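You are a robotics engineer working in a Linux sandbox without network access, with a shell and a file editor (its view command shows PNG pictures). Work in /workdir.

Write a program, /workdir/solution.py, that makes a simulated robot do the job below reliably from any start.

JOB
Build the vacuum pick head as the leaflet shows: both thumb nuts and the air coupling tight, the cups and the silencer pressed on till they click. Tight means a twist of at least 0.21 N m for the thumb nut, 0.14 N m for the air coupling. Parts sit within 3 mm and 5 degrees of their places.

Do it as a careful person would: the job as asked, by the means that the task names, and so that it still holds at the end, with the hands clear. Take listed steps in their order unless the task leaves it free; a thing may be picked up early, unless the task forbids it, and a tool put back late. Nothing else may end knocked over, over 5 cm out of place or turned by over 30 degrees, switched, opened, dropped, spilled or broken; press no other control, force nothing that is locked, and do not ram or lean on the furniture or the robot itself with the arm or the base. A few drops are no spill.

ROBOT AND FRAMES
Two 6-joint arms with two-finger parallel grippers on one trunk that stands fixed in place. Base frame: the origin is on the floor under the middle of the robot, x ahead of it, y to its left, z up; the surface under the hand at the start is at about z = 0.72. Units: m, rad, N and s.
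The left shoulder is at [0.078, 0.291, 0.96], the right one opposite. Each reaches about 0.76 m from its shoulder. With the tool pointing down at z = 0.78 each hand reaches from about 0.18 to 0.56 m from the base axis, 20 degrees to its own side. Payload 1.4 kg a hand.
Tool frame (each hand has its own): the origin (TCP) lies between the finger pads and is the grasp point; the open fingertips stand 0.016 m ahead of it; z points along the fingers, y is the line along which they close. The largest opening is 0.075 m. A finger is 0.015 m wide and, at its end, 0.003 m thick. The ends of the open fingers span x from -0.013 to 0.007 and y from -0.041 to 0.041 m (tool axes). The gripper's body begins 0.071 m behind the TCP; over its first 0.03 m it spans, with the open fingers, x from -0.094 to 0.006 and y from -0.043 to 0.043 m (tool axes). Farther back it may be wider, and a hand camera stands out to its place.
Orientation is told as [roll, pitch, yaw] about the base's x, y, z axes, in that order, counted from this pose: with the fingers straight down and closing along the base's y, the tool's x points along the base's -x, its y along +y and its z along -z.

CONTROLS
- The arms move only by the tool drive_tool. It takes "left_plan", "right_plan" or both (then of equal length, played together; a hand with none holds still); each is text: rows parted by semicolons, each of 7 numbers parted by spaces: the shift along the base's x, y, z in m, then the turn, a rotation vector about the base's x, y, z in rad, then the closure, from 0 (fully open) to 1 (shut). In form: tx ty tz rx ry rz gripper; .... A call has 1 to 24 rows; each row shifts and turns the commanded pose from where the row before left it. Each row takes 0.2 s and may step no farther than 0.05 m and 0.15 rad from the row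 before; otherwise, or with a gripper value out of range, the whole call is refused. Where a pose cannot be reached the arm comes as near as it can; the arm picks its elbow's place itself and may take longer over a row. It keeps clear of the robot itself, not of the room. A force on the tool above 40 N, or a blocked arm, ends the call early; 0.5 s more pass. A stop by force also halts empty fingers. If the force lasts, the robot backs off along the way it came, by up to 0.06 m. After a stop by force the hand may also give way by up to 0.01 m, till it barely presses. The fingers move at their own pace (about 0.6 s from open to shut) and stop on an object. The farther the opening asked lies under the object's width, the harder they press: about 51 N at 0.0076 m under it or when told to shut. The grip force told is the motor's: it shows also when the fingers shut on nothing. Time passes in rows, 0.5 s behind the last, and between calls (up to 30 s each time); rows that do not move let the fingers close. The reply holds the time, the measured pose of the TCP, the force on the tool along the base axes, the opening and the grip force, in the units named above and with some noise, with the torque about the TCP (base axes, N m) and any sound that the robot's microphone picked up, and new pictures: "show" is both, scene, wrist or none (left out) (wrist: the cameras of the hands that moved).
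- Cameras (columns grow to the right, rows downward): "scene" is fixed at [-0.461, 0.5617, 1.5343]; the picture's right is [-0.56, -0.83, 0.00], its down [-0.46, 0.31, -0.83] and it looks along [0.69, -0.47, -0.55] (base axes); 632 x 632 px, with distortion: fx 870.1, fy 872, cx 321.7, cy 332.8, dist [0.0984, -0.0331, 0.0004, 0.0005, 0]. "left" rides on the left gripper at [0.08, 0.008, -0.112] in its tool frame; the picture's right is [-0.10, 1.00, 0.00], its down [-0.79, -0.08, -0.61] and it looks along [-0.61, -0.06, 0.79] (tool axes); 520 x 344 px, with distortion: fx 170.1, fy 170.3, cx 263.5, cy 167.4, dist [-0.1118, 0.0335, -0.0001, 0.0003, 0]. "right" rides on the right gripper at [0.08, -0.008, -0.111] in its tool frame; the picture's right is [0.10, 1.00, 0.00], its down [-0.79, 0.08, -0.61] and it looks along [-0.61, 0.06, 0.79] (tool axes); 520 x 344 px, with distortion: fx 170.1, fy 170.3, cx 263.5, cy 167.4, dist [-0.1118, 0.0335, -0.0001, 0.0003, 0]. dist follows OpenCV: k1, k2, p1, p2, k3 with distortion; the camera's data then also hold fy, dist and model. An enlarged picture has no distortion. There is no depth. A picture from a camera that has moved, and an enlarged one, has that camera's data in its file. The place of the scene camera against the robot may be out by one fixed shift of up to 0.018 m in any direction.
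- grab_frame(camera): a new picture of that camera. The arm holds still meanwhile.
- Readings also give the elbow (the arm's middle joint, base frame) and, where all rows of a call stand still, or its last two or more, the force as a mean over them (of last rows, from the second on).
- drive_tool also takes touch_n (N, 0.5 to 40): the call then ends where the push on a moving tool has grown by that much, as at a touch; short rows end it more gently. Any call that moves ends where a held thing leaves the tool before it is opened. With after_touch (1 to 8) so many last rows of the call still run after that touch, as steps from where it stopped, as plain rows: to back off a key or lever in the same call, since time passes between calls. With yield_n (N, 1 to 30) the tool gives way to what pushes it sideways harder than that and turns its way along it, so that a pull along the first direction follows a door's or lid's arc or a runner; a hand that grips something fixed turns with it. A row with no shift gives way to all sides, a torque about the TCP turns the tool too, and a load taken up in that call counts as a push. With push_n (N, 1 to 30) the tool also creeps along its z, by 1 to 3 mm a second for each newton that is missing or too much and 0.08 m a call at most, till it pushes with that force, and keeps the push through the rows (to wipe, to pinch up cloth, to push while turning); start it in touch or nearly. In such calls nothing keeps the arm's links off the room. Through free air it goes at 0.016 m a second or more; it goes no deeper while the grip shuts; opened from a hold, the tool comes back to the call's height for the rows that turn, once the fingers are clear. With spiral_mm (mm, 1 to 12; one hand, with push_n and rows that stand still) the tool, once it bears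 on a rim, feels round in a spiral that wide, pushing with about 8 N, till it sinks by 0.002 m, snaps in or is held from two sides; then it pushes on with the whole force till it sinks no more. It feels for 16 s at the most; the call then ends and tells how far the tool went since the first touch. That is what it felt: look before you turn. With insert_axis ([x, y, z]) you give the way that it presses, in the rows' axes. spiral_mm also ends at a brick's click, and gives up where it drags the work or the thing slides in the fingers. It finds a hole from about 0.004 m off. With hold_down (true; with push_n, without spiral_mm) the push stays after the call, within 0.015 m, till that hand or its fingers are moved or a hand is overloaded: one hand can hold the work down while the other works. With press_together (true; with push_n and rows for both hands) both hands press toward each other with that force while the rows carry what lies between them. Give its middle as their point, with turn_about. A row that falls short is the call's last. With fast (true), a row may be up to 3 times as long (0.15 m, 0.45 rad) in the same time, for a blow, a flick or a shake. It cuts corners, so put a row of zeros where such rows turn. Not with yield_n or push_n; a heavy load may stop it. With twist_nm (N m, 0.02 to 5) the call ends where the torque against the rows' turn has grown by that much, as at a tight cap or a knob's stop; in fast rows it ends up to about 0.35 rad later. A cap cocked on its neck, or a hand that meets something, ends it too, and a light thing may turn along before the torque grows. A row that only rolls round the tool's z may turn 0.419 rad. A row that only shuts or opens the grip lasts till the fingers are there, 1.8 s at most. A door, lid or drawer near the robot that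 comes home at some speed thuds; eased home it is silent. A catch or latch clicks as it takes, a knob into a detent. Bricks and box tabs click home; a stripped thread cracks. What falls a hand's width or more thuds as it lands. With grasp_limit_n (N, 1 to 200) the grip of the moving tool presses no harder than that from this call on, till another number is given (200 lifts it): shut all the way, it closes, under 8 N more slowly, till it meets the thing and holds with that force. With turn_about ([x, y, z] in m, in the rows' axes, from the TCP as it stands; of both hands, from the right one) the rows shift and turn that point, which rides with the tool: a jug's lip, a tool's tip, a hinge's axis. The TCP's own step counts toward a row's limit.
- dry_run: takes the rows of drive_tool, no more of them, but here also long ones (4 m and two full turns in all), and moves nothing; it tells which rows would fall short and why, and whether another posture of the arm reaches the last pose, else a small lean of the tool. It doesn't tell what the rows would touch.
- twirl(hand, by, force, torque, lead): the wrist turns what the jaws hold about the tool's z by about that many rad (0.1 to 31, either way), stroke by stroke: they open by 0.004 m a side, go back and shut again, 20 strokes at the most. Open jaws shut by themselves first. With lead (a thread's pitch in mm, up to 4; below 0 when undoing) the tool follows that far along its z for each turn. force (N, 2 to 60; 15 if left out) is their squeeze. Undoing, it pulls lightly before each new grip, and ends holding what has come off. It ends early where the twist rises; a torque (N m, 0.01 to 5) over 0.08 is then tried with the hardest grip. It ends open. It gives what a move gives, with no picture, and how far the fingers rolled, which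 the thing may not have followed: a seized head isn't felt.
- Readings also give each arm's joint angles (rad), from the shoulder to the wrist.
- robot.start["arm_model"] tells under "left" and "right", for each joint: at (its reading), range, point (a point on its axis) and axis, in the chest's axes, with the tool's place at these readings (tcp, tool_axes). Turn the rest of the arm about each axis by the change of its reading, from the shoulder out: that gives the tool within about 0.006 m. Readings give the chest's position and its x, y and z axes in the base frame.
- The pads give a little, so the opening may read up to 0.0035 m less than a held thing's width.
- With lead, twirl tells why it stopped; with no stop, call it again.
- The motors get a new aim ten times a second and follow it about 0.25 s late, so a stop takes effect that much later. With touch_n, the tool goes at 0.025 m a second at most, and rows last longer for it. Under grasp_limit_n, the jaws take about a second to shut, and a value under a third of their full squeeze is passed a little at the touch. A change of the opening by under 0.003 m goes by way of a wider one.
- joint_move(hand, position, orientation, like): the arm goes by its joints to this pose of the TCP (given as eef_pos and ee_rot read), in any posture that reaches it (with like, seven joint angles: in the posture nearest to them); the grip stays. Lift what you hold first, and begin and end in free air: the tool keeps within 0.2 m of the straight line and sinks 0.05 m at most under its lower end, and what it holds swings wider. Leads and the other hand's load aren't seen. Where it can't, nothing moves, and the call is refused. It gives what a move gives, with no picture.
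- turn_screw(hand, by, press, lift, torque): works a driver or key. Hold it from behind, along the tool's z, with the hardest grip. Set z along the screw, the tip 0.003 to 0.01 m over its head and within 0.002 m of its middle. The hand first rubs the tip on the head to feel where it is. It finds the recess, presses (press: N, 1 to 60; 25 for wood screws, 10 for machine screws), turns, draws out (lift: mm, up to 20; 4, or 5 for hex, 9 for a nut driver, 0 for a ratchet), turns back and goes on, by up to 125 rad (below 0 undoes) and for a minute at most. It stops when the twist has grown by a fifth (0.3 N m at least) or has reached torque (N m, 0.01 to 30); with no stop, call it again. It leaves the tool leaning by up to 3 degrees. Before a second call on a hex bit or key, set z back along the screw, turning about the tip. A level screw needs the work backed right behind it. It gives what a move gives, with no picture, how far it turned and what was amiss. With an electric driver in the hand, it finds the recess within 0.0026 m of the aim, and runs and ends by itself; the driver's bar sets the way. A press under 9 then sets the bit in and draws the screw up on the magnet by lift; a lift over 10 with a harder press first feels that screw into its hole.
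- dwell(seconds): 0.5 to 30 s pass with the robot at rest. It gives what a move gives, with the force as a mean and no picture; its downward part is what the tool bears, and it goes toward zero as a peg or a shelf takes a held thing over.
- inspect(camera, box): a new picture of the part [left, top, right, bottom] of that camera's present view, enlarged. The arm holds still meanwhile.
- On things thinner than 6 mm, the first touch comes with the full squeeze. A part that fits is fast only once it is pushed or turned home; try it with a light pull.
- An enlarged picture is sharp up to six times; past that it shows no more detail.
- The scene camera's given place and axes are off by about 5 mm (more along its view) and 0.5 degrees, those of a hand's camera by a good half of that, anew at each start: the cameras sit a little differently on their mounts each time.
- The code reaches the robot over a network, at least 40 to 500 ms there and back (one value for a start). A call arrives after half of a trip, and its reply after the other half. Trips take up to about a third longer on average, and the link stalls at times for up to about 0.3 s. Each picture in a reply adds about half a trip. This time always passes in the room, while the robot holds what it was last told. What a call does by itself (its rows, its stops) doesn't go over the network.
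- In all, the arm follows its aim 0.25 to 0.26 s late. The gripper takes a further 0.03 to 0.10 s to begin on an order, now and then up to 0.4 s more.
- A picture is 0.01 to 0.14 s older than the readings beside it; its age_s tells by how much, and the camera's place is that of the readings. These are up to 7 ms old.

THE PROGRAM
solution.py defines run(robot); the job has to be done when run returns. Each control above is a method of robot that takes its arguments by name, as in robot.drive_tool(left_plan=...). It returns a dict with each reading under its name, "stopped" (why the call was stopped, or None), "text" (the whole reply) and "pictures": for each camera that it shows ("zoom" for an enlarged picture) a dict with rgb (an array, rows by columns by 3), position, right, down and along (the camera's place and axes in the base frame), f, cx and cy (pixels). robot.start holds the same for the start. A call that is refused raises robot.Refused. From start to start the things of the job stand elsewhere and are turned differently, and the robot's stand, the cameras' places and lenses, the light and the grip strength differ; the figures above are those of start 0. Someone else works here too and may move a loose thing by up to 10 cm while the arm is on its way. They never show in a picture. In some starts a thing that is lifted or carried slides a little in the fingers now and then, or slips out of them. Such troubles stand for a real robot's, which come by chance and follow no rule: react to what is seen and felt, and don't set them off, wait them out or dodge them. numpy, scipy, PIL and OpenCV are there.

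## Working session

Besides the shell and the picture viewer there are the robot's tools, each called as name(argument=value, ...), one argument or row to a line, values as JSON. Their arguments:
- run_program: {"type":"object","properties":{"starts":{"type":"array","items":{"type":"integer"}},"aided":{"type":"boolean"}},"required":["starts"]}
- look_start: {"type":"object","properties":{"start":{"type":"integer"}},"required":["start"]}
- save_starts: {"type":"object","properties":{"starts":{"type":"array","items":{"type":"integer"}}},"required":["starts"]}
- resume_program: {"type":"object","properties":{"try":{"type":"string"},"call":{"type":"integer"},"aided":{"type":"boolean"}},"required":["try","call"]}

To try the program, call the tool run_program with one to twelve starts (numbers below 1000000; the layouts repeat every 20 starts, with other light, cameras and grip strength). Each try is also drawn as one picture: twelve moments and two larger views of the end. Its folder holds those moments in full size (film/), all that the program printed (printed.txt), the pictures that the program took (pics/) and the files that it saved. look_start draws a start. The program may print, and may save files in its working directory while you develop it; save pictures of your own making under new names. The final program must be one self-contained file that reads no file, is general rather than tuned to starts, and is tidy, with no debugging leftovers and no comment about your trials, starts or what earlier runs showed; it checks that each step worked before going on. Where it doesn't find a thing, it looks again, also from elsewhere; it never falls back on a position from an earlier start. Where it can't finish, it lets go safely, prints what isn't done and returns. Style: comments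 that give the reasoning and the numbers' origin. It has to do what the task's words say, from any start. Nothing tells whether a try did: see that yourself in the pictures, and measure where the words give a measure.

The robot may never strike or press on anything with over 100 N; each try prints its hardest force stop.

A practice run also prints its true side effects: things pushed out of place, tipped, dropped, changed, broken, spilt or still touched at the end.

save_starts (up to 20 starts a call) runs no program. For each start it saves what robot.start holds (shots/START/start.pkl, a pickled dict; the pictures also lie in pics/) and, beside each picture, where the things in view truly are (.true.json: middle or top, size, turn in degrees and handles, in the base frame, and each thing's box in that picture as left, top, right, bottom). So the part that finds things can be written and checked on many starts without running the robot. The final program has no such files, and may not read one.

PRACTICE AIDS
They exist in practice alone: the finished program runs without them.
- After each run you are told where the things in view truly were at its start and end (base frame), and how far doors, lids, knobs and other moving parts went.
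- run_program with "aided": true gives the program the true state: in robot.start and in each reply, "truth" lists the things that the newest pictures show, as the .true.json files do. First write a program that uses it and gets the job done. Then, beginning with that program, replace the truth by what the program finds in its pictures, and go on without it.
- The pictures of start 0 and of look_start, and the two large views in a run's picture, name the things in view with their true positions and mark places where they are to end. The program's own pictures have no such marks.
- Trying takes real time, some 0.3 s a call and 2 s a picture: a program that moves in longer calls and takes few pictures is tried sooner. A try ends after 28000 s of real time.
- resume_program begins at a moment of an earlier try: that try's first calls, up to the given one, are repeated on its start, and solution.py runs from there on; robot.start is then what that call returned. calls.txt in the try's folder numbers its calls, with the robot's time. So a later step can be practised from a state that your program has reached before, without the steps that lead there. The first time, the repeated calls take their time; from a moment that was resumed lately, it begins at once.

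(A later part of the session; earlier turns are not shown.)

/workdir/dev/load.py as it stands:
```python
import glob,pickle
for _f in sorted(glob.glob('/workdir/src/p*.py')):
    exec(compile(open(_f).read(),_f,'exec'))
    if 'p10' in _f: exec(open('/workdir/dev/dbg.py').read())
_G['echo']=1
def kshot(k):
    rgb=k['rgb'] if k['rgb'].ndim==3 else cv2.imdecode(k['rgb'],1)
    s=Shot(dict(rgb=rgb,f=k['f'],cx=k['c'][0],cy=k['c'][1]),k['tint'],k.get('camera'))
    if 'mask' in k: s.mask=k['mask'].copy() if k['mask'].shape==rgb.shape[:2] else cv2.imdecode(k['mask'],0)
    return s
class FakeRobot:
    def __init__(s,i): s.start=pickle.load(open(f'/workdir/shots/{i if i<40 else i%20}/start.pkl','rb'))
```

```bash
cd /workdir; cat src/p55* src/p60*
```

```text
# ---------------------------------------------------------------- the job

LEANS = np.arange(0, 41, 8) * DEG  # a lean gains about 4 mm of reach for each degree
EASY_REACH = 0.555  # m from an arm's axis, at which a place needs about 24 degrees of lean
# A lying part is taken with the tool leant toward its foot, as far as the table lets the camera down.
# Leant back by the rest of a right angle, the tool then holds it upright.
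RAISING_LEANS = np.array([46, 40]) * DEG
ROLLS = np.array([0, -10, 10, -20, 20, -28, 28]) * DEG
SURVEY_SPOTS = {"left": [(0.37, 0.27), (0.58, 0.27), (0.37, 0)], "right": [(0.37, -0.27), (0.58, -0.27), (0.53, 0)]}
SURVEY_BOX = [153, 10, 373, 156]  # the part of the view above the fingers


class Job(Fitter):
    """Decides what is done next, and by which hand."""

    def __init__(self, robot):
        super().__init__(robot)
        self.steps = [[Place(STEM, x, 0, 0, -20) for x in HOLES],  # in the leaflet's order
                      [Place(KEEPER, 0, 0, 26, 4)],
                      [Place(NUT, x, 0, 24, 12) for x in STUDS],
                      [Place(CUP, x, 0, 34, 26) for x in HOLES],
                      [Place(COUPLING, *AIR_IN, 0, -8.8)],
                      [Place(SILENCER, *EXHAUST, 0, -12)]]
        self.places = sum(self.steps, [])
        self.surveys = 0
        self.origin = None  # where the manifold was found

    def seat(self, place):
        """A part as it would stand in the room at that place."""
        return Thing(place.shape, self.belief.manifold @ place.frame)

    # ---- finding out where everything is

    def prepare(self):
        for hand in self.hands:
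            hand.park()
        self.belief.place_manifold(flat_pose(0.5, 0, 0, 0), 50, 10)  # the middle of what the hands reach
        for hand in self.hands:
            self.use(hand)
            hand.calibrate_eye()
            if hand is self.hands[0]:
                self.find_manifold()
            self.persist(self.calibrate_arm)
        self.survey()
        self.origin = self.belief.manifold

    def find_manifold(self):
        """Searches 17 cm round the manifold's believed place, from several sides if need be."""
        believed = self.belief.manifold
        for swing, tilt in ((0, 25), (35, 30), (-35, 30), (0, 45)):
            if self.hand.face(believed[:3, 3], swing, tilt, 0.34):
                shot = self.manifold_shot(0.1)
                found = self.search_manifold(shot, 0.17, np.arange(-180, 180, 5), 2.5 * MM)
                self.belief.place_manifold(shot.camera @ found, 50, 10)
                if self.fit_manifold(self.manifold_shot(0.04), 0.03, least=0.75):
                    return
                self.belief.place_manifold(believed, 50, 10)
        raise Trouble("the manifold is not found")

    def calibrate_arm(self):
        """Looks at the manifold from postures like those of the work, which shows how the joints are off."""
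        hand, seen = self.hand, 0
        for along, swing, tilt, distance in ((0, 0, 25, 0.3), (0.07, 0, 30, 0.25), (0.07, 50, 25, 0.23),
                                             (0, -45, 40, 0.23), (-0.05, 10, 50, 0.23)):
            manifold = self.belief.manifold
            point = manifold[:3, 3] + manifold[:3, 0] * np.sign(manifold[1, 0]) * hand.sign * along
            if hand.face(point, swing, tilt, distance):
                span = 0.015 if seen else 0.05
                seen += self.fit_manifold(self.manifold_shot(span + 0.01), span, least=0.75)
        if seen < 3:
            raise Trouble(f"the {hand.side} hand does not see the manifold")

    def survey(self):
        """Takes stock of the loose parts, each time from other sides."""
        swings = [(-40, 40), (-15, 60), (-60, 15)][self.surveys % 3]
        self.surveys += 1
        shots = []
        for hand in sorted(self.hands, key=lambda hand: hand is not self.hand):
            self.use(hand)
            for spot in SURVEY_SPOTS[hand.side]:
                shots += [hand.picture(SURVEY_BOX) for swing in swings if hand.face(np.r_[spot, TRAY_TOP], swing, 30, 0.36)]
                swings = swings[::-1]
        KEEP_SURVEY(self, shots)  #DBG
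        bench, survey = self.bench, Survey(shots)
        bench.loose = []
        bench.take_stock(survey, self.lacking())
        for thing in [thing for thing in bench.loose if not bench.in_tray(thing) and thing.shape is not KEEPER]:
            bench.loose.remove(thing)
            self.examine(thing.middle, self.stray_shapes())
        for point in bench.clutter(survey) if self.stray_shapes() else []:
            self.examine(point, self.stray_shapes())
            if not self.stray_shapes():
                break
        STOCK(self); STATE(self, "survey")  #DBG

    def lacking(self):
        """How many parts of each shape are neither in their places nor known to lie about."""
        return Counter(place.shape for place in self.places if not place.thing) - Counter(thing.shape for thing in self.bench.loose)

    def stray_shapes(self):
        return [shape for shape in self.lacking() if shape is not KEEPER]

    # ---- planning

    def ways_to_take(self, place, margin, rolls):
        """Yields (cost, hand, part, grip, yaw) for the ways to take a part for this place.

        Best is a grip that also suits the place. Otherwise the part will be set down and taken anew,
        which costs 10 each time.
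        """
        shape, seat = place.shape, self.seat(place)
        things = [thing for thing in self.bench.loose if thing.shape is shape]
        on_manifold = [thing for thing in things if self.bench.floor(thing.waist) > TABLE + 30 * MM]
        things = on_manifold or things  # those are in the way
        for hand, lean, end in itertools.product(self.hands, LEANS, seat.yaws() or [None]):
            # The long plate is not swung round on its way.
            yaws = lambda thing: [thing.suited(end)] if shape is KEEPER else []
            putting = self.bench.gripping(hand, seat, Grip(lean, CLOSE_MARGIN), yaws(seat))[0]
            for thing in things:
                for waist, roll in itertools.product(shape.waists if thing.lies else [shape.waist], rolls if thing.lies else [0]):
                    grip = Grip(lean, margin, waist, roll)
                    cost, yaw = self.bench.gripping(hand, thing, grip, yaws(thing))
                    cost += 2 * (lean + abs(roll)) + 2 * hand.distance(thing.waist) + 0.5 * (waist != shape.waist)
                    yield cost + (min(putting, 10) if thing.stands else 20 if thing.lies else 30), hand, thing, grip, yaw
        for hand, lean, thing in itertools.product(self.hands, RAISING_LEANS, things):
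            if not thing.stands:
                grip = Grip(lean, margin, shape.waist)
                cost, yaw = self.bench.gripping(hand, thing, grip, thing.yaws()[:1])
                yield cost - 2 * lean + (12 if thing.lies else 22), hand, thing, grip, yaw

    def take(self, place):
        """Picks up a part for this place; with less margin, or rolled aside, only if nothing else will do."""
        for margin, rolls in ((LOOSE_MARGIN, [0]), (CLOSE_MARGIN, ROLLS)):
            cost, hand, *way = min(self.ways_to_take(place, margin, rolls), key=lambda way: way[0], default=(math.inf, None))
            if cost < math.inf:
                SAY("plan", str(place), hand.side, cost, way[0].waist, way[0].frame[:3, 2], way[2] / DEG, "lean", way[1].lean / DEG, way[1].margin * 1e3, way[1].waist * 1e3, "roll", way[1].roll / DEG)  #DBG
                self.use(hand)
                return self.pick(*way)
        raise Missing(f"no {place.shape.name} is found within reach")

    def fetch(self, place):
        """Gets a part into a hand that can bring it to the place. Returns the tool's yaw for that."""
        for _ in range(8):
            if not self.hand.held:
                self.take(place)
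            if self.hand.held:
                hand, seat = self.hand, self.seat(place)
                yaws = seat.yaws() and [seat.suited(heading(hand.load[:3, 0]))]
                _, yaw = self.bench.stance(hand, lambda yaw: hand.holding(flat_pose(*seat.frame[:3, 3], yaw)),
                                           2 * place.shape.grip_radius + CLOSE_MARGIN, yaws=yaws, least=-0.02)
                if yaw is not None:
                    return yaw
                self.lay_aside(self.nearer_hand(seat.waist))
        raise Trouble(f"no grip suits {place}")

    def lay_aside(self, taker):
        """Sets the held part down for that hand to take, as nearly upright as the grip allows."""
        hand, shape = self.hand, self.hand.held.shape
        for frame in self.rests(taker):
            opening = 2 * shape.radius + LOOSE_MARGIN
            if self.bench.stance(hand, lambda _: hand.holding(frame), opening, yaws=[heading(frame[:3, 1]) - 90 * DEG])[0] < 3:
                return self.set_down(frame)
        raise Trouble(f"there is no place to set the {shape.name} down")

    def rests(self, taker):
        """Yields frames at which the held part could be let go, the best first."""
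        hand, shape = self.hand, self.hand.held.shape
        if shape is KEEPER:
            home = self.bench.keeper_home
            yield flat_pose(*home.frame[:3, 3], home.suited(heading(hand.load[:3, 0])))
            return
        spots = self.bench.free_spots(shape.radius + 20 * MM)
        spots = spots[np.minimum(hand.distance(spots), taker.distance(spots)) > 0.24]
        spots = spots[np.argsort(np.maximum(hand.distance(spots), taker.distance(spots)))][:60]
        held_at = tilt_of(DOWN @ hand.held.frame[:3, :3])  # its tilt under an upright tool
        for tilt in np.r_[np.unique([0, shape.sway / 2, shape.sway]), np.array([90, 100, 180]) * DEG] * np.sign(held_at):
            if abs(tilt - held_at) > 55 * DEG:
                continue  # leant that far, the hand is sure to meet the table
            lying = 60 * DEG < abs(tilt) < 120 * DEG
            for swing, spot in itertools.product(sorted(np.arange(-160, 181, 20) * DEG, key=abs), spots[::1 + lying]):
                yaw = hand.bearing(spot) + swing + math.pi * (lying and tilt < 0)  # a lying part's foot goes ahead
                thing = Thing(shape, resting(shape, spot, leaning(yaw, tilt)))
                raising = lambda: self.bench.gripping(hand, thing, Grip(RAISING_LEANS[0], waist=shape.waist), thing.yaws()[:1])[0]
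                # Turned far it cannot be raised, but it is out of the hand and can be turned farther.
                if abs(tilt) < 60 * DEG or abs(swing) > 90 * DEG or raising() < 1.5:
                    yield hand.clear_of_table(thing.frame)

    def stroke_for(self, place):
        """The hand, the grip and the two yaws of the longest stroke that turns a part at its place."""
        seat, blocks = self.seat(place), self.bench.blocks(place.thing)
        points = hand_points(2 * place.shape.grip_radius + SWING_MARGIN)
        strokes = []
        for hand in self.hands:
            swings = np.arange(100, -101, -10)
            yaws = hand.bearing(seat.waist) + swings * DEG
            for lean in LEANS:
                grip = Grip(lean, SWING_MARGIN)
                targets = [grip.pose(seat, yaw) for yaw in yaws]
                room = [self.bench.room(carry(target, points), blocks) if hand.slack_at(target) > 0.06 else 0
                        for target in targets]
                # The hand comes down in the middle of the stroke.
                entries = [hand.slack_at(shifted(target, 40 * MM * UP)) > 0 for target in targets]
                for first in range(len(yaws)):
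                    for last in range(first + 3, min(first + 15, len(yaws))):
                        least = min(room[first:last + 1])
                        if least > 0.5 * MM and entries[(first + last) // 2]:
                            # Long, centred on the arm's direction, upright, and 3 mm clear of all else.
                            worth = (swings[first] - swings[last] - 0.1 * abs(swings[first] + swings[last])
                                     - 2 * lean / DEG - 15 * max(0, 3 - least / MM))
                            strokes.append((worth, hand, grip, yaws[[first, last]]))
        if not strokes:
            raise Trouble(f"no hand can turn {place}")
        return max(strokes, key=lambda stroke: stroke[0])[1:]

    # ---- working

    def work(self):
        self.prepare()
        self.persist(self.draw_near)
        for step in self.steps:
            # The farthest place first: it needs the most lean, which the nearest part allows best.
            hand = min(self.hands, key=lambda hand: sum(
                hand.distance(thing.waist) for thing in self.bench.loose if thing.shape is step[0].shape))
            for place in sorted(step, key=lambda place: -hand.distance(self.seat(place).waist)):
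                self.persist(lambda: self.fill(place), place)

    def persist(self, action, place=None):
        """Tries an action up to six times, and takes stock anew between the tries."""
        for attempt in range(6):
            try:
                if attempt:
                    self.recover(place)
                return action()
            except Trouble as trouble:
                print(f"Not yet: {trouble}.")
                SAY("TROUBLE", trouble); STATE(self, trouble)  #DBG
        raise Trouble("six tries in a row have failed")

    def draw_near(self):
        """Drags the manifold toward the arms if its places need much lean, by well under 5 cm and 30 degrees."""
        seats = np.array([place.frame[:3, 3] for place in self.places])
        blocks = self.bench.surroundings()

        def cost(shift, spin):
            frame = shifted(self.origin, (-shift, 0, 0)) @ flat_pose(0, 0, 0, spin)
            farthest = np.min([hand.distance(carry(frame, seats)) for hand in self.hands], axis=0).max()
            blocked = beside(carry(frame, MANIFOLD_EDGES[:, :3]), blocks)[0].min() < 12 * MM
            return max(farthest, EASY_REACH) + 0.25 * shift + 0.02 * abs(spin) + blocked * (shift > 0), frame

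        goal = min([cost(0, 0)] + [cost(shift * MM, spin * DEG) for shift in (24, 32, 40) for spin in range(-15, 16, 5)],
                   key=lambda choice: choice[0])[1]
        for _ in range(4):
            way_of = lambda stud: ((goal - self.belief.manifold) @ stud.frame)[:3, 3]
            stud = max(self.bench.fitted, key=lambda stud: norm(way_of(stud)))
            if norm(way_of(stud)) < 12 * MM:
                return
            stances = [(*self.bench.gripping(hand, self.bench.placed(stud), Grip(lean), without=stud), lean, hand)
                       for hand in self.hands for lean in LEANS]
            _, yaw, lean, hand = min(stances, key=lambda stance: stance[0] + 2 * stance[2])
            if yaw is None:
                return
            self.use(hand)
            self.pull(stud, Grip(lean), yaw, way_of(stud))

    def fill(self, place):
        if not place.thing:
            self.insert(place, self.fetch(place))
        if place.shape in TIGHT:
            hand, grip, yaws = self.stroke_for(place)
            SAY("strokes", hand.side, grip.lean / DEG, (yaws - hand.bearing(self.seat(place).waist)) / DEG)  #DBG
            self.use(hand)
            self.screw(place, grip, yaws)
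        height = self.height_over_seat(place)
        if height > (1.4 if place.shape in TIGHT else 2.2) * MM:  # the measure scatters by 0.3 mm, and 0.5 on the cups
            raise Trouble(f"{place} stands {height / MM:.0f} mm too high")
        place.done = True
        DONE(self, place, height)  #DBG

    def back_off(self):
        """Takes the hand straight up out of whatever it was doing."""
        hand = self.hand
        with suppress(Trouble):  # the robot may tell of a slip only at the next move
            hand.relax()
        if not hand.held:
            hand.grip(min(FULL_OPENING, hand.opening + CLOSE_MARGIN))
        if hand.pose[2, 3] < TRAVEL_HEIGHT - 0.03:
            hand.move(hand.eased(shifted(hand.pose, UP * 45 * MM)), stride=12 * MM)

    def recover(self, place):
        """Finds out afresh how things stand."""
        self.back_off()
        self.find_manifold()
        if place and not self.hand.held and not self.review(place):
            self.survey()

    def review(self, place):
        """Whether a part is seen at this place. One that is not down there counts as loose again."""
        seat = self.seat(place)
        self.use(self.nearer_hand(seat.waist))
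        self.hand.face(seat.waist, 0, 45, 0.2)
        if place.thing:
            self.bench.fitted.remove(place.thing)
            place.thing = None
        try:
            height = self.height_over_seat(place)
        except Missing:
            return False
        if height < (place.depth - 2 * MM if place.shape in TIGHT else 2 * MM):
            self.occupy(place, height)
        else:
            self.bench.loose.append(Thing(place.shape, shifted(self.seat(place).frame, UP * height)))
        return True

    def leave(self):
        """Puts down what is still held, and takes the hands clear."""
        self.back_off()
        if self.hand.held:
            self.lay_aside(self.hand)
        self.hand.park()
def run(robot):
    job = Job(robot)
    START(job, robot)  #DBG
    for stage in (job.work, job.leave):
        try:
            stage()
        except (Trouble, robot.Refused) as trouble:
            print(f"Stopped: {trouble}.")
        except Exception: import traceback; print(traceback.format_exc()[-1500:])  #DBG
    left = [str(place) for place in job.places if not place.done]
    print("Not done: " + "; ".join(left) + "." if left else "The pick head is built.")
    SAVE()  #DBG
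```

```bash
cd /workdir; cat dev/dbg.py; cat dev/n16.py; cat dev/data.py; ls runs | tail -16; grep -n "TROUBLE" runs/038_start*/trace.txt | grep -v slipped | cut -c1-170
```

```text
import pickle as _pk, os as _os, time as _time
np.set_printoptions(suppress=True, precision=2, linewidth=200)
U6 = np.r_[[1e3] * 3, [1 / DEG] * 3]
_LOG = []; _SHOTS = []; _TRUTH = [None]; _CLOCK = [0.]; _TRACE = []; VERBOSE = [0]; _G = {}; _T0 = _time.process_time()
def _fmt(x): return '%.2f' % x if isinstance(x, (float, np.floating)) else np.array2string(x, precision=3 if np.abs(x).max() < .9 else 1) if isinstance(x, np.ndarray) else str(x)
def SAY(*a):
    _TRACE.append('[%d %.0fs] ' % (len(_LOG), _CLOCK[0]) + ' '.join(_fmt(x) for x in a))
    if _G.get('echo'): print(_TRACE[-1])
def LOG(arm, name, arguments, reply):
    r = {k: v for k, v in reply.items() if k not in ('pictures', 'text', 'truth')}
    if reply.get('truth'): _TRUTH[0] = reply['truth']
    _CLOCK[0] = reply.get('clock', _CLOCK[0])
    _LOG.append(dict(side=arm.side, name=name, args=arguments, reply=r, q=arm.joints.copy(), cmd=arm.command.copy(), mean=arm.belief.mean.copy()))
    t = [l for l in reply['text'].split('\n') if not l.startswith(('clock', 'left_', 'right_', 'chest', 'truth', 'left joints', 'right joints', 'stops so far'))]
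    if name != 'inspect' and (reply['stopped'] or t): SAY('REPLY', arm.side, reply['stopped'], ' | '.join(t)[:300])
def SHOW(tag, shot, fits=(), *a, bad=False):
    SAY(tag, ' '.join('%d/%.2f' % (f.hits, f.share) for f in fits), *a, 'PIC' if bad else '')
    if tag in ('load', 'part', 'seat', 'man', 'lying') and _G.get('keep', 1):
        KEEP(tag, what=a[0], rgb=cv2.imencode('.jpg', shot.rgb, [cv2.IMWRITE_JPEG_QUALITY, 95])[1], f=shot.focal, c=shot.centre, mask=cv2.imencode('.png', shot.mask)[1], tint=shot.tint, camera=shot.camera,
             frame=fits[0].frame, guess=fits[0].guess, prior=fits[0].prior, share=fits[0].share, fitted=[(t.shape.name, t.frame) for t in _G['job'].bench.fitted])
    if not (bad or VERBOSE[0]): return
    im = cv2.resize(shot.rgb, None, fx=2, fy=2, interpolation=cv2.INTER_CUBIC)
    c = cv2.findContours(shot.mask, cv2.RETR_LIST, cv2.CHAIN_APPROX_NONE)[0]
    cv2.drawContours(im, [x * 2 for x in c], -1, (255, 255, 0), 1)
    for f in fits:
        if hasattr(f, 'pixels'):
            for q, g in zip(f.pixels, f.good): cv2.circle(im, tuple(int(round(x)) for x in (q + .5) * 2 - .5), 1, (0, 255, 0) if g else (255, 0, 255), -1)
    name = 'v%04d_%s' % (len(_LOG), tag); cv2.putText(im, name, (5, 22), 0, .8, (255, 255, 255), 2)
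    cv2.imwrite(name + '.jpg', im[..., ::-1], [cv2.IMWRITE_JPEG_QUALITY, 80])
def KEEP(tag, **k): _SHOTS.append(dict(tag=tag, n=len(_LOG), **k))
def KEEP_SURVEY(job, shots):
    for s in shots: KEEP('survey%d' % job.surveys, rgb=cv2.imencode('.jpg', s.rgb, [cv2.IMWRITE_JPEG_QUALITY, 95])[1], f=s.focal, c=s.centre, mask=cv2.imencode('.png', s.mask)[1], tint=s.tint, camera=s.camera, mean=job.belief.mean.copy(), fitted=[(t.shape.name, t.frame) for t in job.bench.fitted])
def STOCK(job):
    L = job.bench.loose
    SAY('stock', ' '.join('%s:%d' % (n, sum(t.shape.name == n for t in L)) for n in ('stem', 'keeper', 'nut', 'cup', 'coupling', 'silencer')), 'least %.2f' % min([getattr(t, 'score', 1) for t in L] + [1]), 'lying', [(t.shape.name, t.waist.round(3), t.frame[:3, 2].round(2)) for t in L if not t.stands])
def TRUE(shape, frame, r=.03):
    return [t['centre'] + [t['yaw'], t['tilt']] for t in _TRUTH[0] or [] if (shape.name if shape else 'nut') in t['name'] and norm(np.array(t['centre'][:2]) - frame[:2, 3]) < r][:2]
def DONE(job, place, height):
    m = [t['centre'][:2] + [t['yaw']] for t in _TRUTH[0] or [] if 'manifold' in t['name']]
    SAY('DONE', str(place), height * 1e3, m)
def START(job, robot): _G['job'] = job
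def SAVE():
    SAY('cpu', _time.process_time() - _T0)
    open('trace.txt', 'w').write('\n'.join(_TRACE) + '\n')
    _pk.dump(_LOG, open('log.pkl', 'wb'))
    if _SHOTS: _pk.dump(_SHOTS, open('kept.pkl', 'wb'))
def STATE(job, why):
    th = lambda t: t and (t.shape.name, t.frame, t.doubt)
    b = job.bench
    KEEP('state', why=str(why), mean=job.belief.mean.copy(), cov=job.belief.cov.copy(), loose=[th(t) for t in b.loose], fitted=[th(t) for t in b.fitted], trays=b.trays, rest=b.keeper_rest,
         walls=b.walls.astype('f4'), inland=b.inland.astype('f4'), hand=job.hands.index(job.hand), hands=[(h.eye, h.joints, th(h.held)) for h in job.hands], places=[p.thing and b.fitted.index(p.thing) for p in job.places])
exec(open('/workdir/dev/data.py').read())
ims=[]
for run,n,name in (('038_start26',1866,'coupling'),('038_start35',1308,'coupling'),('038_start26',867,'nut')):
    k=[k for k in data(run,('state',)) if k['n']==n][-1]; J=restore(k); B=J.bench
    t=[t for t in B.loose if t.shape.name==name][0]; print(run,t.waist,t.frame[:3,2],B.floor(t.waist),[h.distance(t.waist) for h in J.hands])
    h=J.nearer_hand(t.waist); blocks=B.blocks(t)
    for yaw in t.yaws():
      for waist in t.shape.waists:
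        for lean in (0,16,32,40):
            out=[]
            for roll in ROLLS:
                g=Grip(lean*DEG,CLOSE_MARGIN,waist,roll); T=g.pose(t,yaw,B.floor(t.waist))
                out.append('%5.1f/%5.2f'%(B.room(carry(T,hand_points(g.opening(t.shape))),blocks)*1e3,max(-9,min(h.slack_at(T),h.slack_at(shifted(T,45*MM*UP))))))
            print('%4.0f'%(wrap(yaw-h.bearing(t.waist))/DEG),'%.0f'%(waist*1e3),lean,*out)
    for x in [x for x in data(run,('lying',),name) if x['n']<=n][-3:]:
        s,f=krefit(x,t.shape,(2,)); ims.append(draw(s,[f],'%d'%x['n'],300,110))
sheet(ims,3)
exec(open('/workdir/dev/load.py').read())
SHAPES={s.name:s for s in (STEM,CUP,NUT,COUPLING,SILENCER,KEEPER,STUD)}
def data(pattern,tags,what=None):
    out=[]
    for d in sorted(glob.glob('/workdir/runs/'+pattern)):
        for k in pickle.load(open(d+'/kept.pkl','rb')):
            if k['tag'] in tags and (what is None or k.get('what')==what): k['run']=d.split('/')[-1]; out.append(k)
    return out
def draw(shot,fits,text='',size=260,pad=25):
    px=np.vstack([f.pixels for f in fits]); lo=px.min(0)-pad; hi=px.max(0)+pad; s=size/(hi-lo).max(); c=(lo+hi)/2
    M=np.array([[s,0,size/2-s*c[0]],[0,s,size/2-s*c[1]]]); im=cv2.warpAffine(shot.rgb,M,(size,size),flags=cv2.INTER_CUBIC)
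    for f in fits:
        for q,g in zip(f.pixels,f.good): cv2.circle(im,tuple(int(round(x*8)) for x in M@np.r_[q,1]),6,(0,255,0) if g else (255,0,255),-1,cv2.LINE_AA,3)
    cv2.putText(im,text,(3,14),0,.45,(255,255,0),1); return im
def sheet(ims,cols):
    ims=ims+[0*ims[0]]*(-len(ims)%cols)
    cv2.imwrite('/workdir/view/o.jpg',np.vstack([np.hstack(ims[i:i+cols]) for i in range(0,len(ims),cols)])[...,::-1],[1,92])
def krefit(k,shape,reaches=(10,6,4,3,2,2),shot=None,start=None):
    shot=shot or kshot(k)
    deck=-1 if k['tag']!='seat' else {'silencer':13,'coupling':9,'nut':1,'cup':-13,'stem':21,'keeper':-3}[shape.name]*MM
    model=lambda frame: unmasked(shot,frame,above(shape.edges(inv(frame)[:3,3]),deck),shot.mask)
    return shot,Fit(shot,k['guess'],k['prior'],model,reaches,k['frame'] if start is None else start)
def restore(k):
    J=Job(FakeRobot(int(k['run'].split('start')[1]))); B=J.bench
    def th(t):
        if not t: return None
        x=Thing(SHAPES[t[0]],t[1]); x.doubt=t[2]; return x
    J.belief.mean[:]=k['mean']; J.belief.cov[:]=k['cov']; B.loose=[th(t) for t in k['loose']]; B.fitted=[th(t) for t in k['fitted']]; B.trays=k['trays']; B.keeper_rest=k['rest']; B.walls=k['walls']; B.inland=k['inland']
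    for h,(e,q,held) in zip(J.hands,k['hands']): h.eye,h.joints,h.held=e,q,th(held)
    J.hand=J.hands[k['hand']]
    for p,i in zip(J.places,k['places']): p.thing=None if i is None else B.fitted[i]
    return J
def resurvey(run,n=1,wanted=None):
    D=data(run,('survey%d'%n,)); J=Job(FakeRobot(int(run.split('start')[1]))); J.belief.mean[:]=D[0]['mean']
    J.bench.fitted=[Thing(SHAPES[a],f) for a,f in D[0]['fitted']]
    w={s[0].shape:len(s)-sum(t.shape is s[0].shape for t in J.bench.fitted) for s in J.steps}
    J.sv=Survey([kshot(k) for k in D]); J.bench.take_stock(J.sv,wanted or w); return J
036_start33
036_start34
037_start20
037_start24
037_start25
037_start26
037_start28
037_start33
037_start35
037_start36
037_start37
037_start39
038_start21
038_start26
038_start30
038_start35
runs/038_start21/trace.txt:126:[481 892s] TROUBLE a stem is not where it was [([0.349, -0.301, 0.729], 100.0, 98), ([0.488, 0.091, 0.729], -27.0, 98)]
runs/038_start21/trace.txt:140:[552 1074s] TROUBLE a stem is not where it was [([0.349, -0.301, 0.729], 100.0, 98), ([0.488, 0.091, 0.729], -27.0, 98)]
runs/038_start21/trace.txt:144:[558 1082s] TROUBLE a stem is not where it was [([0.349, -0.301, 0.729], 100.0, 98), ([0.488, 0.091, 0.729], -27.0, 98)]
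runs/038_start21/trace.txt:158:[628 1250s] TROUBLE a stem is not where it was [([0.349, -0.301, 0.729], 100.0, 98), ([0.488, 0.091, 0.729], -27.0, 98)]
runs/038_start21/trace.txt:172:[699 1427s] TROUBLE a stem is not where it was [([0.349, -0.301, 0.729], 100.0, 98), ([0.488, 0.091, 0.729], -27.0, 98)]
runs/038_start21/trace.txt:186:[770 1603s] TROUBLE a stem is not where it was [([0.349, -0.301, 0.729], 100.0, 98), ([0.488, 0.091, 0.729], -27.0, 98)]
runs/038_start21/trace.txt:291:[1165 2423s] TROUBLE no nut is found within reach [([0.569, -0.19, 0.734], -128.0, 90)]
runs/038_start21/trace.txt:307:[1244 2649s] TROUBLE no nut is found within reach [([0.569, -0.19, 0.734], -128.0, 90)]
runs/038_start21/trace.txt:321:[1318 2857s] TROUBLE no nut is found within reach [([0.569, -0.19, 0.734], -128.0, 90)]
runs/038_start21/trace.txt:337:[1350 2934s] TROUBLE the cup at -80 mm along the manifold is not seen there []
runs/038_start21/trace.txt:389:[1563 3522s] TROUBLE the cup at -80 mm along the manifold is not seen there []
runs/038_start21/trace.txt:419:[1675 3812s] TROUBLE the cup at -80 mm along the manifold is not seen there []
runs/038_start21/trace.txt:466:[1832 4182s] TROUBLE the cup at -48 mm along the manifold is not seen there []
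runs/038_start21/trace.txt:471:[1851 4208s] TROUBLE the manifold is not found []
runs/038_start21/trace.txt:476:[1869 4233s] TROUBLE the manifold is not found []
runs/038_start21/trace.txt:486:[1887 4260s] TROUBLE the manifold is not where it was []
runs/038_start21/trace.txt:491:[1905 4284s] TROUBLE the manifold is not found []
runs/038_start21/trace.txt:496:[1922 4307s] TROUBLE the manifold is not found []
runs/038_start21/trace.txt:501:[1939 4330s] TROUBLE the manifold is not found []
runs/038_start21/trace.txt:517:[1982 4389s] TROUBLE the manifold is not found []
runs/038_start21/trace.txt:522:[2000 4413s] TROUBLE the manifold is not found []
runs/038_start21/trace.txt:527:[2018 4437s] TROUBLE the manifold is not found []
runs/038_start21/trace.txt:554:[2079 4516s] TROUBLE the manifold is not found []
runs/038_start21/trace.txt:559:[2097 4541s] TROUBLE the manifold is not found []
runs/038_start21/trace.txt:564:[2115 4566s] TROUBLE the manifold is not found []
runs/038_start21/trace.txt:619:[2294 5159s] TROUBLE no coupling is found within reach []
runs/038_start21/trace.txt:624:[2312 5210s] TROUBLE the manifold is not found []
runs/038_start21/trace.txt:629:[2330 5234s] TROUBLE the manifold is not found []
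runs/038_start26/trace.txt:107:[384 664s] TROUBLE the stem is not seen properly in the right hand [([0.45, 0.188, 0.741], -75.0, 98), ([0.448, 0.098, 0.774], 100.0, 96)]
runs/038_start26/trace.txt:124:[438 762s] TROUBLE the right hand cannot reach [0.48 0.   0.77] [([0.45, 0.188, 0.741], -75.0, 98)]
runs/038_start26/trace.txt:158:[577 984s] TROUBLE the stem is not seen properly in the left hand [([0.445, 0.184, 0.799], -82.0, 96)]
runs/038_start26/trace.txt:236:[867 1431s] TROUBLE no nut is found within reach [([0.517, -0.129, 0.734], -98.0, 90)]
runs/038_start26/trace.txt:244:[923 1512s] TROUBLE no nut is found within reach [([0.517, -0.129, 0.734], -98.0, 90)]
runs/038_start26/trace.txt:252:[980 1623s] TROUBLE no nut is found within reach [([0.517, -0.129, 0.734], -98.0, 90)]
runs/038_start26/trace.txt:264:[1046 1778s] TROUBLE no nut is found within reach [([0.517, -0.129, 0.734], -98.0, 90)]
runs/038_start26/trace.txt:506:[1866 3467s] TROUBLE no coupling is found within reach []
runs/038_start26/trace.txt:517:[1933 3625s] TROUBLE no coupling is found within reach []
runs/038_start26/trace.txt:550:[2052 4036s] TROUBLE no coupling is found within reach []
runs/038_start30/trace.txt:372:[1226 1861s] TROUBLE a silencer is not where it was []
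runs/038_start35/trace.txt:147:[470 670s] TROUBLE no nut is found within reach [([0.626, 0.017, 0.734], -99.0, 90)]
runs/038_start35/trace.txt:177:[580 1027s] TROUBLE no nut is found within reach [([0.626, 0.017, 0.734], -99.0, 90)]
runs/038_start35/trace.txt:207:[689 1387s] TROUBLE no nut is found within reach [([0.626, 0.017, 0.734], -99.0, 90)]
runs/038_start35/trace.txt:419:[1308 2901s] TROUBLE no coupling is found within reach []
runs/038_start35/trace.txt:448:[1409 3222s] TROUBLE no coupling is found within reach []
runs/038_start35/trace.txt:478:[1519 3571s] TROUBLE no coupling is found within reach []
```

```bash
cd /workdir; sed -n 112,146p runs/038_start21/trace.txt | cut -c1-210; echo; sed -n 280,292p runs/038_start21/trace.txt | cut -c1-210; ls runs/038_start21/ | grep -E "v04[78]|v05[45]"
```

```text
[410 710s] TROUBLE the stem has slipped out of the left hand [([0.349, -0.301, 0.729], 100.0, 98), ([0.469, 0.101, 0.728], 127.0, 98)]
[417 719s] man 690/1.00 0.03 [ 0.049 -0.223  0.802  0.006 -0.118 -0.07 ] 
[421 731s] man 324/0.97 0.00 [ 0.839 -0.01   0.843 -0.065  0.064  0.008] 
[421 731s] seat 1/0.01 stem [-0.003 -0.001 -0.     0.006 -0.023 -0.   ] PIC
[458 785s] keeper [0.54, 0.75]
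[467 805s] lying 148/0.88 stem 0.84 [0.496 0.096 0.727] [ 0.4  0.9 -0.1] ['stem'] PIC
[467 805s] lying 135/0.86 stem 0.84 [0.496 0.096 0.727] [ 0.4  0.9 -0.1] ['stem'] PIC
[467 805s] lying 142/0.97 stem 0.84 [0.496 0.096 0.727] [ 0.4  0.9 -0.1] ['stem'] PIC
[477 852s] lying 145/0.97 stem 0.86 [ 0.35  -0.295  0.728] [-0.1  1.  -0.1] ['stem'] PIC
[477 852s] lying 143/0.91 stem 0.86 [ 0.35  -0.295  0.728] [-0.1  1.  -0.1] ['stem'] PIC
[477 852s] lying 159/0.93 stem 0.86 [ 0.35  -0.295  0.728] [-0.1  1.  -0.1] ['stem'] PIC
[477 852s] stock stem:2 keeper:1 nut:2 cup:6 coupling:1 silencer:1 least 0.62 lying [('stem', array([0.5 , 0.1 , 0.73]), array([ 0.38,  0.92, -0.13])), ('stem', array([ 0.35, -0.29,  0.73]), array([-0.09,  0.99
[477 852s] plan the stem at -48 mm along the manifold left 11.83 [0.496 0.096 0.727] [ 0.4  0.9 -0.1] -112.26 lean 46.00 14.00 36.00 roll 0.00
[481 892s] part 0/0.00 stem [ 0.144  0.019 -0.168  0.006  0.022 -0.018] PIC
[481 892s] TROUBLE a stem is not where it was [([0.349, -0.301, 0.729], 100.0, 98), ([0.488, 0.091, 0.729], -27.0, 98)]
[488 901s] man 697/1.00 0.03 [ 0.082  0.216  0.345 -0.001 -0.087 -0.075] 
[492 913s] man 326/0.97 0.00 [ 0.054 -0.214  0.569 -0.151 -0.047  0.068] 
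[492 913s] seat 1/0.01 stem [-0.073 -0.019 -0.001  0.155 -0.599 -0.   ] PIC
[529 968s] keeper [0.62, 0.78]
[538 987s] lying 152/0.89 stem 0.83 [0.495 0.096 0.727] [ 0.4  0.9 -0.1] ['stem'] PIC
[538 987s] lying 134/0.86 stem 0.83 [0.495 0.096 0.727] [ 0.4  0.9 -0.1] ['stem'] PIC
[538 987s] lying 143/0.96 stem 0.83 [0.495 0.096 0.727] [ 0.4  0.9 -0.1] ['stem'] PIC
[548 1037s] lying 141/0.97 stem 0.87 [ 0.35  -0.294  0.728] [-0.1  1.  -0.1] ['stem'] PIC
[548 1037s] lying 143/0.92 stem 0.87 [ 0.35  -0.294  0.728] [-0.1  1.  -0.1] ['stem'] PIC
[548 1037s] lying 156/0.92 stem 0.87 [ 0.35  -0.294  0.728] [-0.1  1.  -0.1] ['stem'] PIC
[548 1037s] stock stem:2 keeper:1 nut:2 cup:6 coupling:1 silencer:1 least 0.58 lying [('stem', array([0.49, 0.1 , 0.73]), array([ 0.38,  0.92, -0.13])), ('stem', array([ 0.35, -0.29,  0.73]), array([-0.09,  0.9
[548 1037s] plan the stem at -48 mm along the manifold left 11.83 [0.495 0.096 0.727] [ 0.4  0.9 -0.1] -112.28 lean 46.00 14.00 36.00 roll 0.00
[552 1074s] part 9/0.23 stem [-0.482  0.482 -0.751  0.072  0.09   0.037] PIC
[552 1074s] TROUBLE a stem is not where it was [([0.349, -0.301, 0.729], 100.0, 98), ([0.488, 0.091, 0.729], -27.0, 98)]
[552 1074s] GIVEN UP the stem at -48 mm along the manifold
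[555 1078s] plan the stem at -80 mm along the manifold left 11.83 [0.495 0.096 0.727] [ 0.4  0.9 -0.1] -112.28 lean 46.00 14.00 36.00 roll 0.00
[558 1082s] part 10/0.25 stem [ 0.034  0.158 -0.508  0.084  0.059  0.008] PIC
[558 1082s] TROUBLE a stem is not where it was [([0.349, -0.301, 0.729], 100.0, 98), ([0.488, 0.091, 0.729], -27.0, 98)]
[565 1092s] man 698/1.00 0.03 [-0.096  0.319  0.265  0.039 -0.01   0.033] 
[568 1096s] man 312/1.00 0.00 [-0.08  -0.669 -0.629 -0.12   0.056  0.023] 

[1146 2328s] lying 150/0.90 stem 0.84 [0.497 0.098 0.728] [ 0.4  0.9 -0.1] ['stem', 'nut'] PIC
[1146 2328s] lying 138/0.88 stem 0.84 [0.497 0.098 0.728] [ 0.4  0.9 -0.1] ['stem', 'nut'] PIC
[1146 2328s] lying 140/0.97 stem 0.84 [0.497 0.098 0.728] [ 0.4  0.9 -0.1] ['stem', 'nut'] PIC
[1156 2377s] lying 144/0.98 stem 0.87 [ 0.352 -0.293  0.727] [-0.1  1.  -0.1] ['stem', 'nut'] PIC
[1156 2377s] lying 144/0.92 stem 0.87 [ 0.352 -0.293  0.727] [-0.1  1.  -0.1] ['stem', 'nut'] PIC
[1156 2377s] lying 158/0.93 stem 0.87 [ 0.352 -0.293  0.727] [-0.1  1.  -0.1] ['stem', 'nut'] PIC
[1156 2377s] clutter 0.45 [ 0.576 -0.192  0.73 ]
[1165 2423s] lying 189/0.75 nut 0.73 [ 0.572 -0.189  0.732] [-0.789  0.614  0.006] ['nut'] PIC
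[1165 2423s] lying 84/0.81 nut 0.73 [ 0.572 -0.189  0.732] [-0.789  0.614  0.006] ['nut'] PIC
[1165 2423s] lying 92/0.88 nut 0.73 [ 0.572 -0.189  0.732] [-0.789  0.614  0.006] ['nut'] PIC
[1165 2423s] stock stem:2 keeper:0 nut:1 cup:6 coupling:1 silencer:1 least 0.61 lying [('stem', array([0.5 , 0.1 , 0.73]), array([ 0.37,  0.92, -0.13])), ('stem', array([ 0.35, -0.29,  0.73]), array([-0.09,  0.
[1165 2423s] TROUBLE no nut is found within reach [([0.569, -0.19, 0.734], -128.0, 90)]
[1171 2459s] man 686/1.00 0.03 [1.2 0.6 1.1 0.  0.  0.1] 
v0477_lying.jpg
v0481_part.jpg
v0548_lying.jpg
v0552_part.jpg
v0558_part.jpg
```

```bash
cd /workdir; grep -l _BLOB dev/*.py; cat dev/e24.py; cat dev/ed.py; cat dev/load.py; f=$(grep -l _BLOB dev/*.py | tail -1); echo $f; cat $f | head -40; grep -n "" runs/038_start26/calls.txt | sed -n '864,870p' | cut -c1-150
```

```text
dev/common.py
dev/e10.py
dev/e11.py
dev/e12.py
dev/e13.py
dev/e16.py
dev/e8.py
import random
_insert = Fitter.insert
def _dropping(self, place, yaw):
    R = _G.setdefault('R', random.Random(int(self.origin[0, 3] * 1e6)))
    hand = self.hand
    if R.random() < {'stem': .25, 'keeper': .4, 'nut': .8, 'cup': .4, 'coupling': .8, 'silencer': .8}[place.shape.name] and not hasattr(place, 'dropped'):
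        place.dropped = True
        a, b = hand.pose, hand.holding(flat_pose(*self.seat(place).frame[:3, 3], yaw))
        u = R.uniform(0, 1.0)
        p = a[:3, 3] * (1 - u) + b[:3, 3] * u; p[2] = R.uniform(.84, .875)
        g = gap(a, b)[3:]
        t = pose(p, turn(g * u) @ a[:3, :3])
        if place.shape is not KEEPER: t = t @ pose(axes=turn((0, R.uniform(-.4, .4), 0)))
        hand.travel(hand.eased(t))
        SAY('DROP', place.shape.name, hand.pose[:3, 3])
        Arm.drive(hand, [], opening=.06, still=2)
        hand.grip(0)
    return _insert(self, place, yaw)
Fitter.insert = _dropping
def _fill(self, place):
    if not place.thing:
        self.insert(place, self.fetch(place))
    if place.shape in TIGHT:
        self.hand.face(self.seat(place).waist, 0, 45, 0.2)
    height = self.height_over_seat(place)
    if height > (place.depth - 2 * MM if place.shape in TIGHT else 2.2 * MM):
        raise Trouble(f"{place} stands {height / MM:.0f} mm too high")
    place.thing.frame = place.frame @ pose(UP * max(height, 0) * (place.shape in TIGHT))
    place.done = True
    DONE(self, place, height)
Job.fill = _fill
_persist = Job.persist
def _p(self, action, place=None):
    for attempt in range(4):
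        try:
            if attempt:
                self.recover(place)
            return action()
        except Trouble as trouble:
            print(f"Not yet: {trouble}.")
            SAY("TROUBLE", trouble, [(t['centre'], t['yaw'], t['tilt']) for t in _TRUTH[0] or [] if place and place.shape.name in t['name'] and t['tilt'] > 10]); STATE(self, trouble)
    print('GIVEN UP', place); SAY('GIVEN UP', place)
    if place is None or place.shape is KEEPER: raise Trouble('given up')
    self.back_off()
    if self.hand.held: self.lay_aside(self.hand)
Job.persist = _p
def sub(f,a,b,n=1):
    import glob
    f=glob.glob('/workdir/src/%s*'%f)[0] if '/' not in f else f
    s=open(f).read(); assert s.count(a)>=1,(f,a); assert n!=1 or s.count(a)==1,('many',f,a); open(f,'w').write(s.replace(a,b))
def between(f,a,b,new):
    import glob
    f=glob.glob('/workdir/src/%s*'%f)[0] if '/' not in f else f
    s=open(f).read(); i=s.index(a); j=s.index(b,i) if b else len(s); open(f,'w').write(s[:i]+new+s[j:])
import glob,pickle
for _f in sorted(glob.glob('/workdir/src/p*.py')):
    exec(compile(open(_f).read(),_f,'exec'))
    if 'p10' in _f: exec(open('/workdir/dev/dbg.py').read())
_G['echo']=1
def kshot(k):
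    rgb=k['rgb'] if k['rgb'].ndim==3 else cv2.imdecode(k['rgb'],1)
    s=Shot(dict(rgb=rgb,f=k['f'],cx=k['c'][0],cy=k['c'][1]),k['tint'],k.get('camera'))
    if 'mask' in k: s.mask=k['mask'].copy() if k['mask'].shape==rgb.shape[:2] else cv2.imdecode(k['mask'],0)
    return s
class FakeRobot:
    def __init__(s,i): s.start=pickle.load(open(f'/workdir/shots/{i if i<40 else i%20}/start.pkl','rb'))
dev/e8.py
def run(robot):
    try:
        B, L, R = RESTORE(robot, _BLOB)
        off = np.array([.0015, .005, 0])
        H = pick(L, STEM, np.r_[.314, .259, .732] + off, 0, 0)
        tg = np.array([-48, 0, 0]) * MM
        for o, sp in (((-2, 0, 0), 3), ((0, 3, 0), 4), ((2, -2, 0), 6), ((1.2, 1.2, 0), 2)):
            at = lambda z: holding(H, carry(B.manifold, tg) + UP * z + np.array(o) * MM, -.6, 0)
            L.move(at(.05), at(.014)); L.rest(); H = see_both(L, STEM, H)
            L.correct(at(.006)); L.correct(at(-.003), stride=.003); SAY('touch', where(L, H, tg), L.force)
            r = L.drive([], still=2, push_n=10, spiral_mm=sp); SAY('spiral', where(L, H, tg), 'F', L.force, r['clock'], [t['centre'] for t in _TRUTH[0] if 'stem' in t['name'] and t['centre'][1] < .15])
            L.drive([], still=2); SAY('still', where(L, H, tg), 'F', L.force)
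            L.command = L.joints.copy()
            for i in range(2):
                cmd_shift(L, UP * .02, still=1); SAY('out', where(L, H, tg), 'F', L.force, gap(L.linkage.forward(L.command)[0], L.linkage.forward(L.joints)[0]) * 1e3)
            L.command = L.joints.copy()
    finally: SAVE()
864:864 1428.6 s drive_tool
865:865 1430.0 s drive_tool
866:866 1431.1 s dwell
867:867 1431.2 s inspect
868:868 1433.0 s drive_tool
869:869 1434.0 s drive_tool
870:870 1436.1 s drive_tool
```

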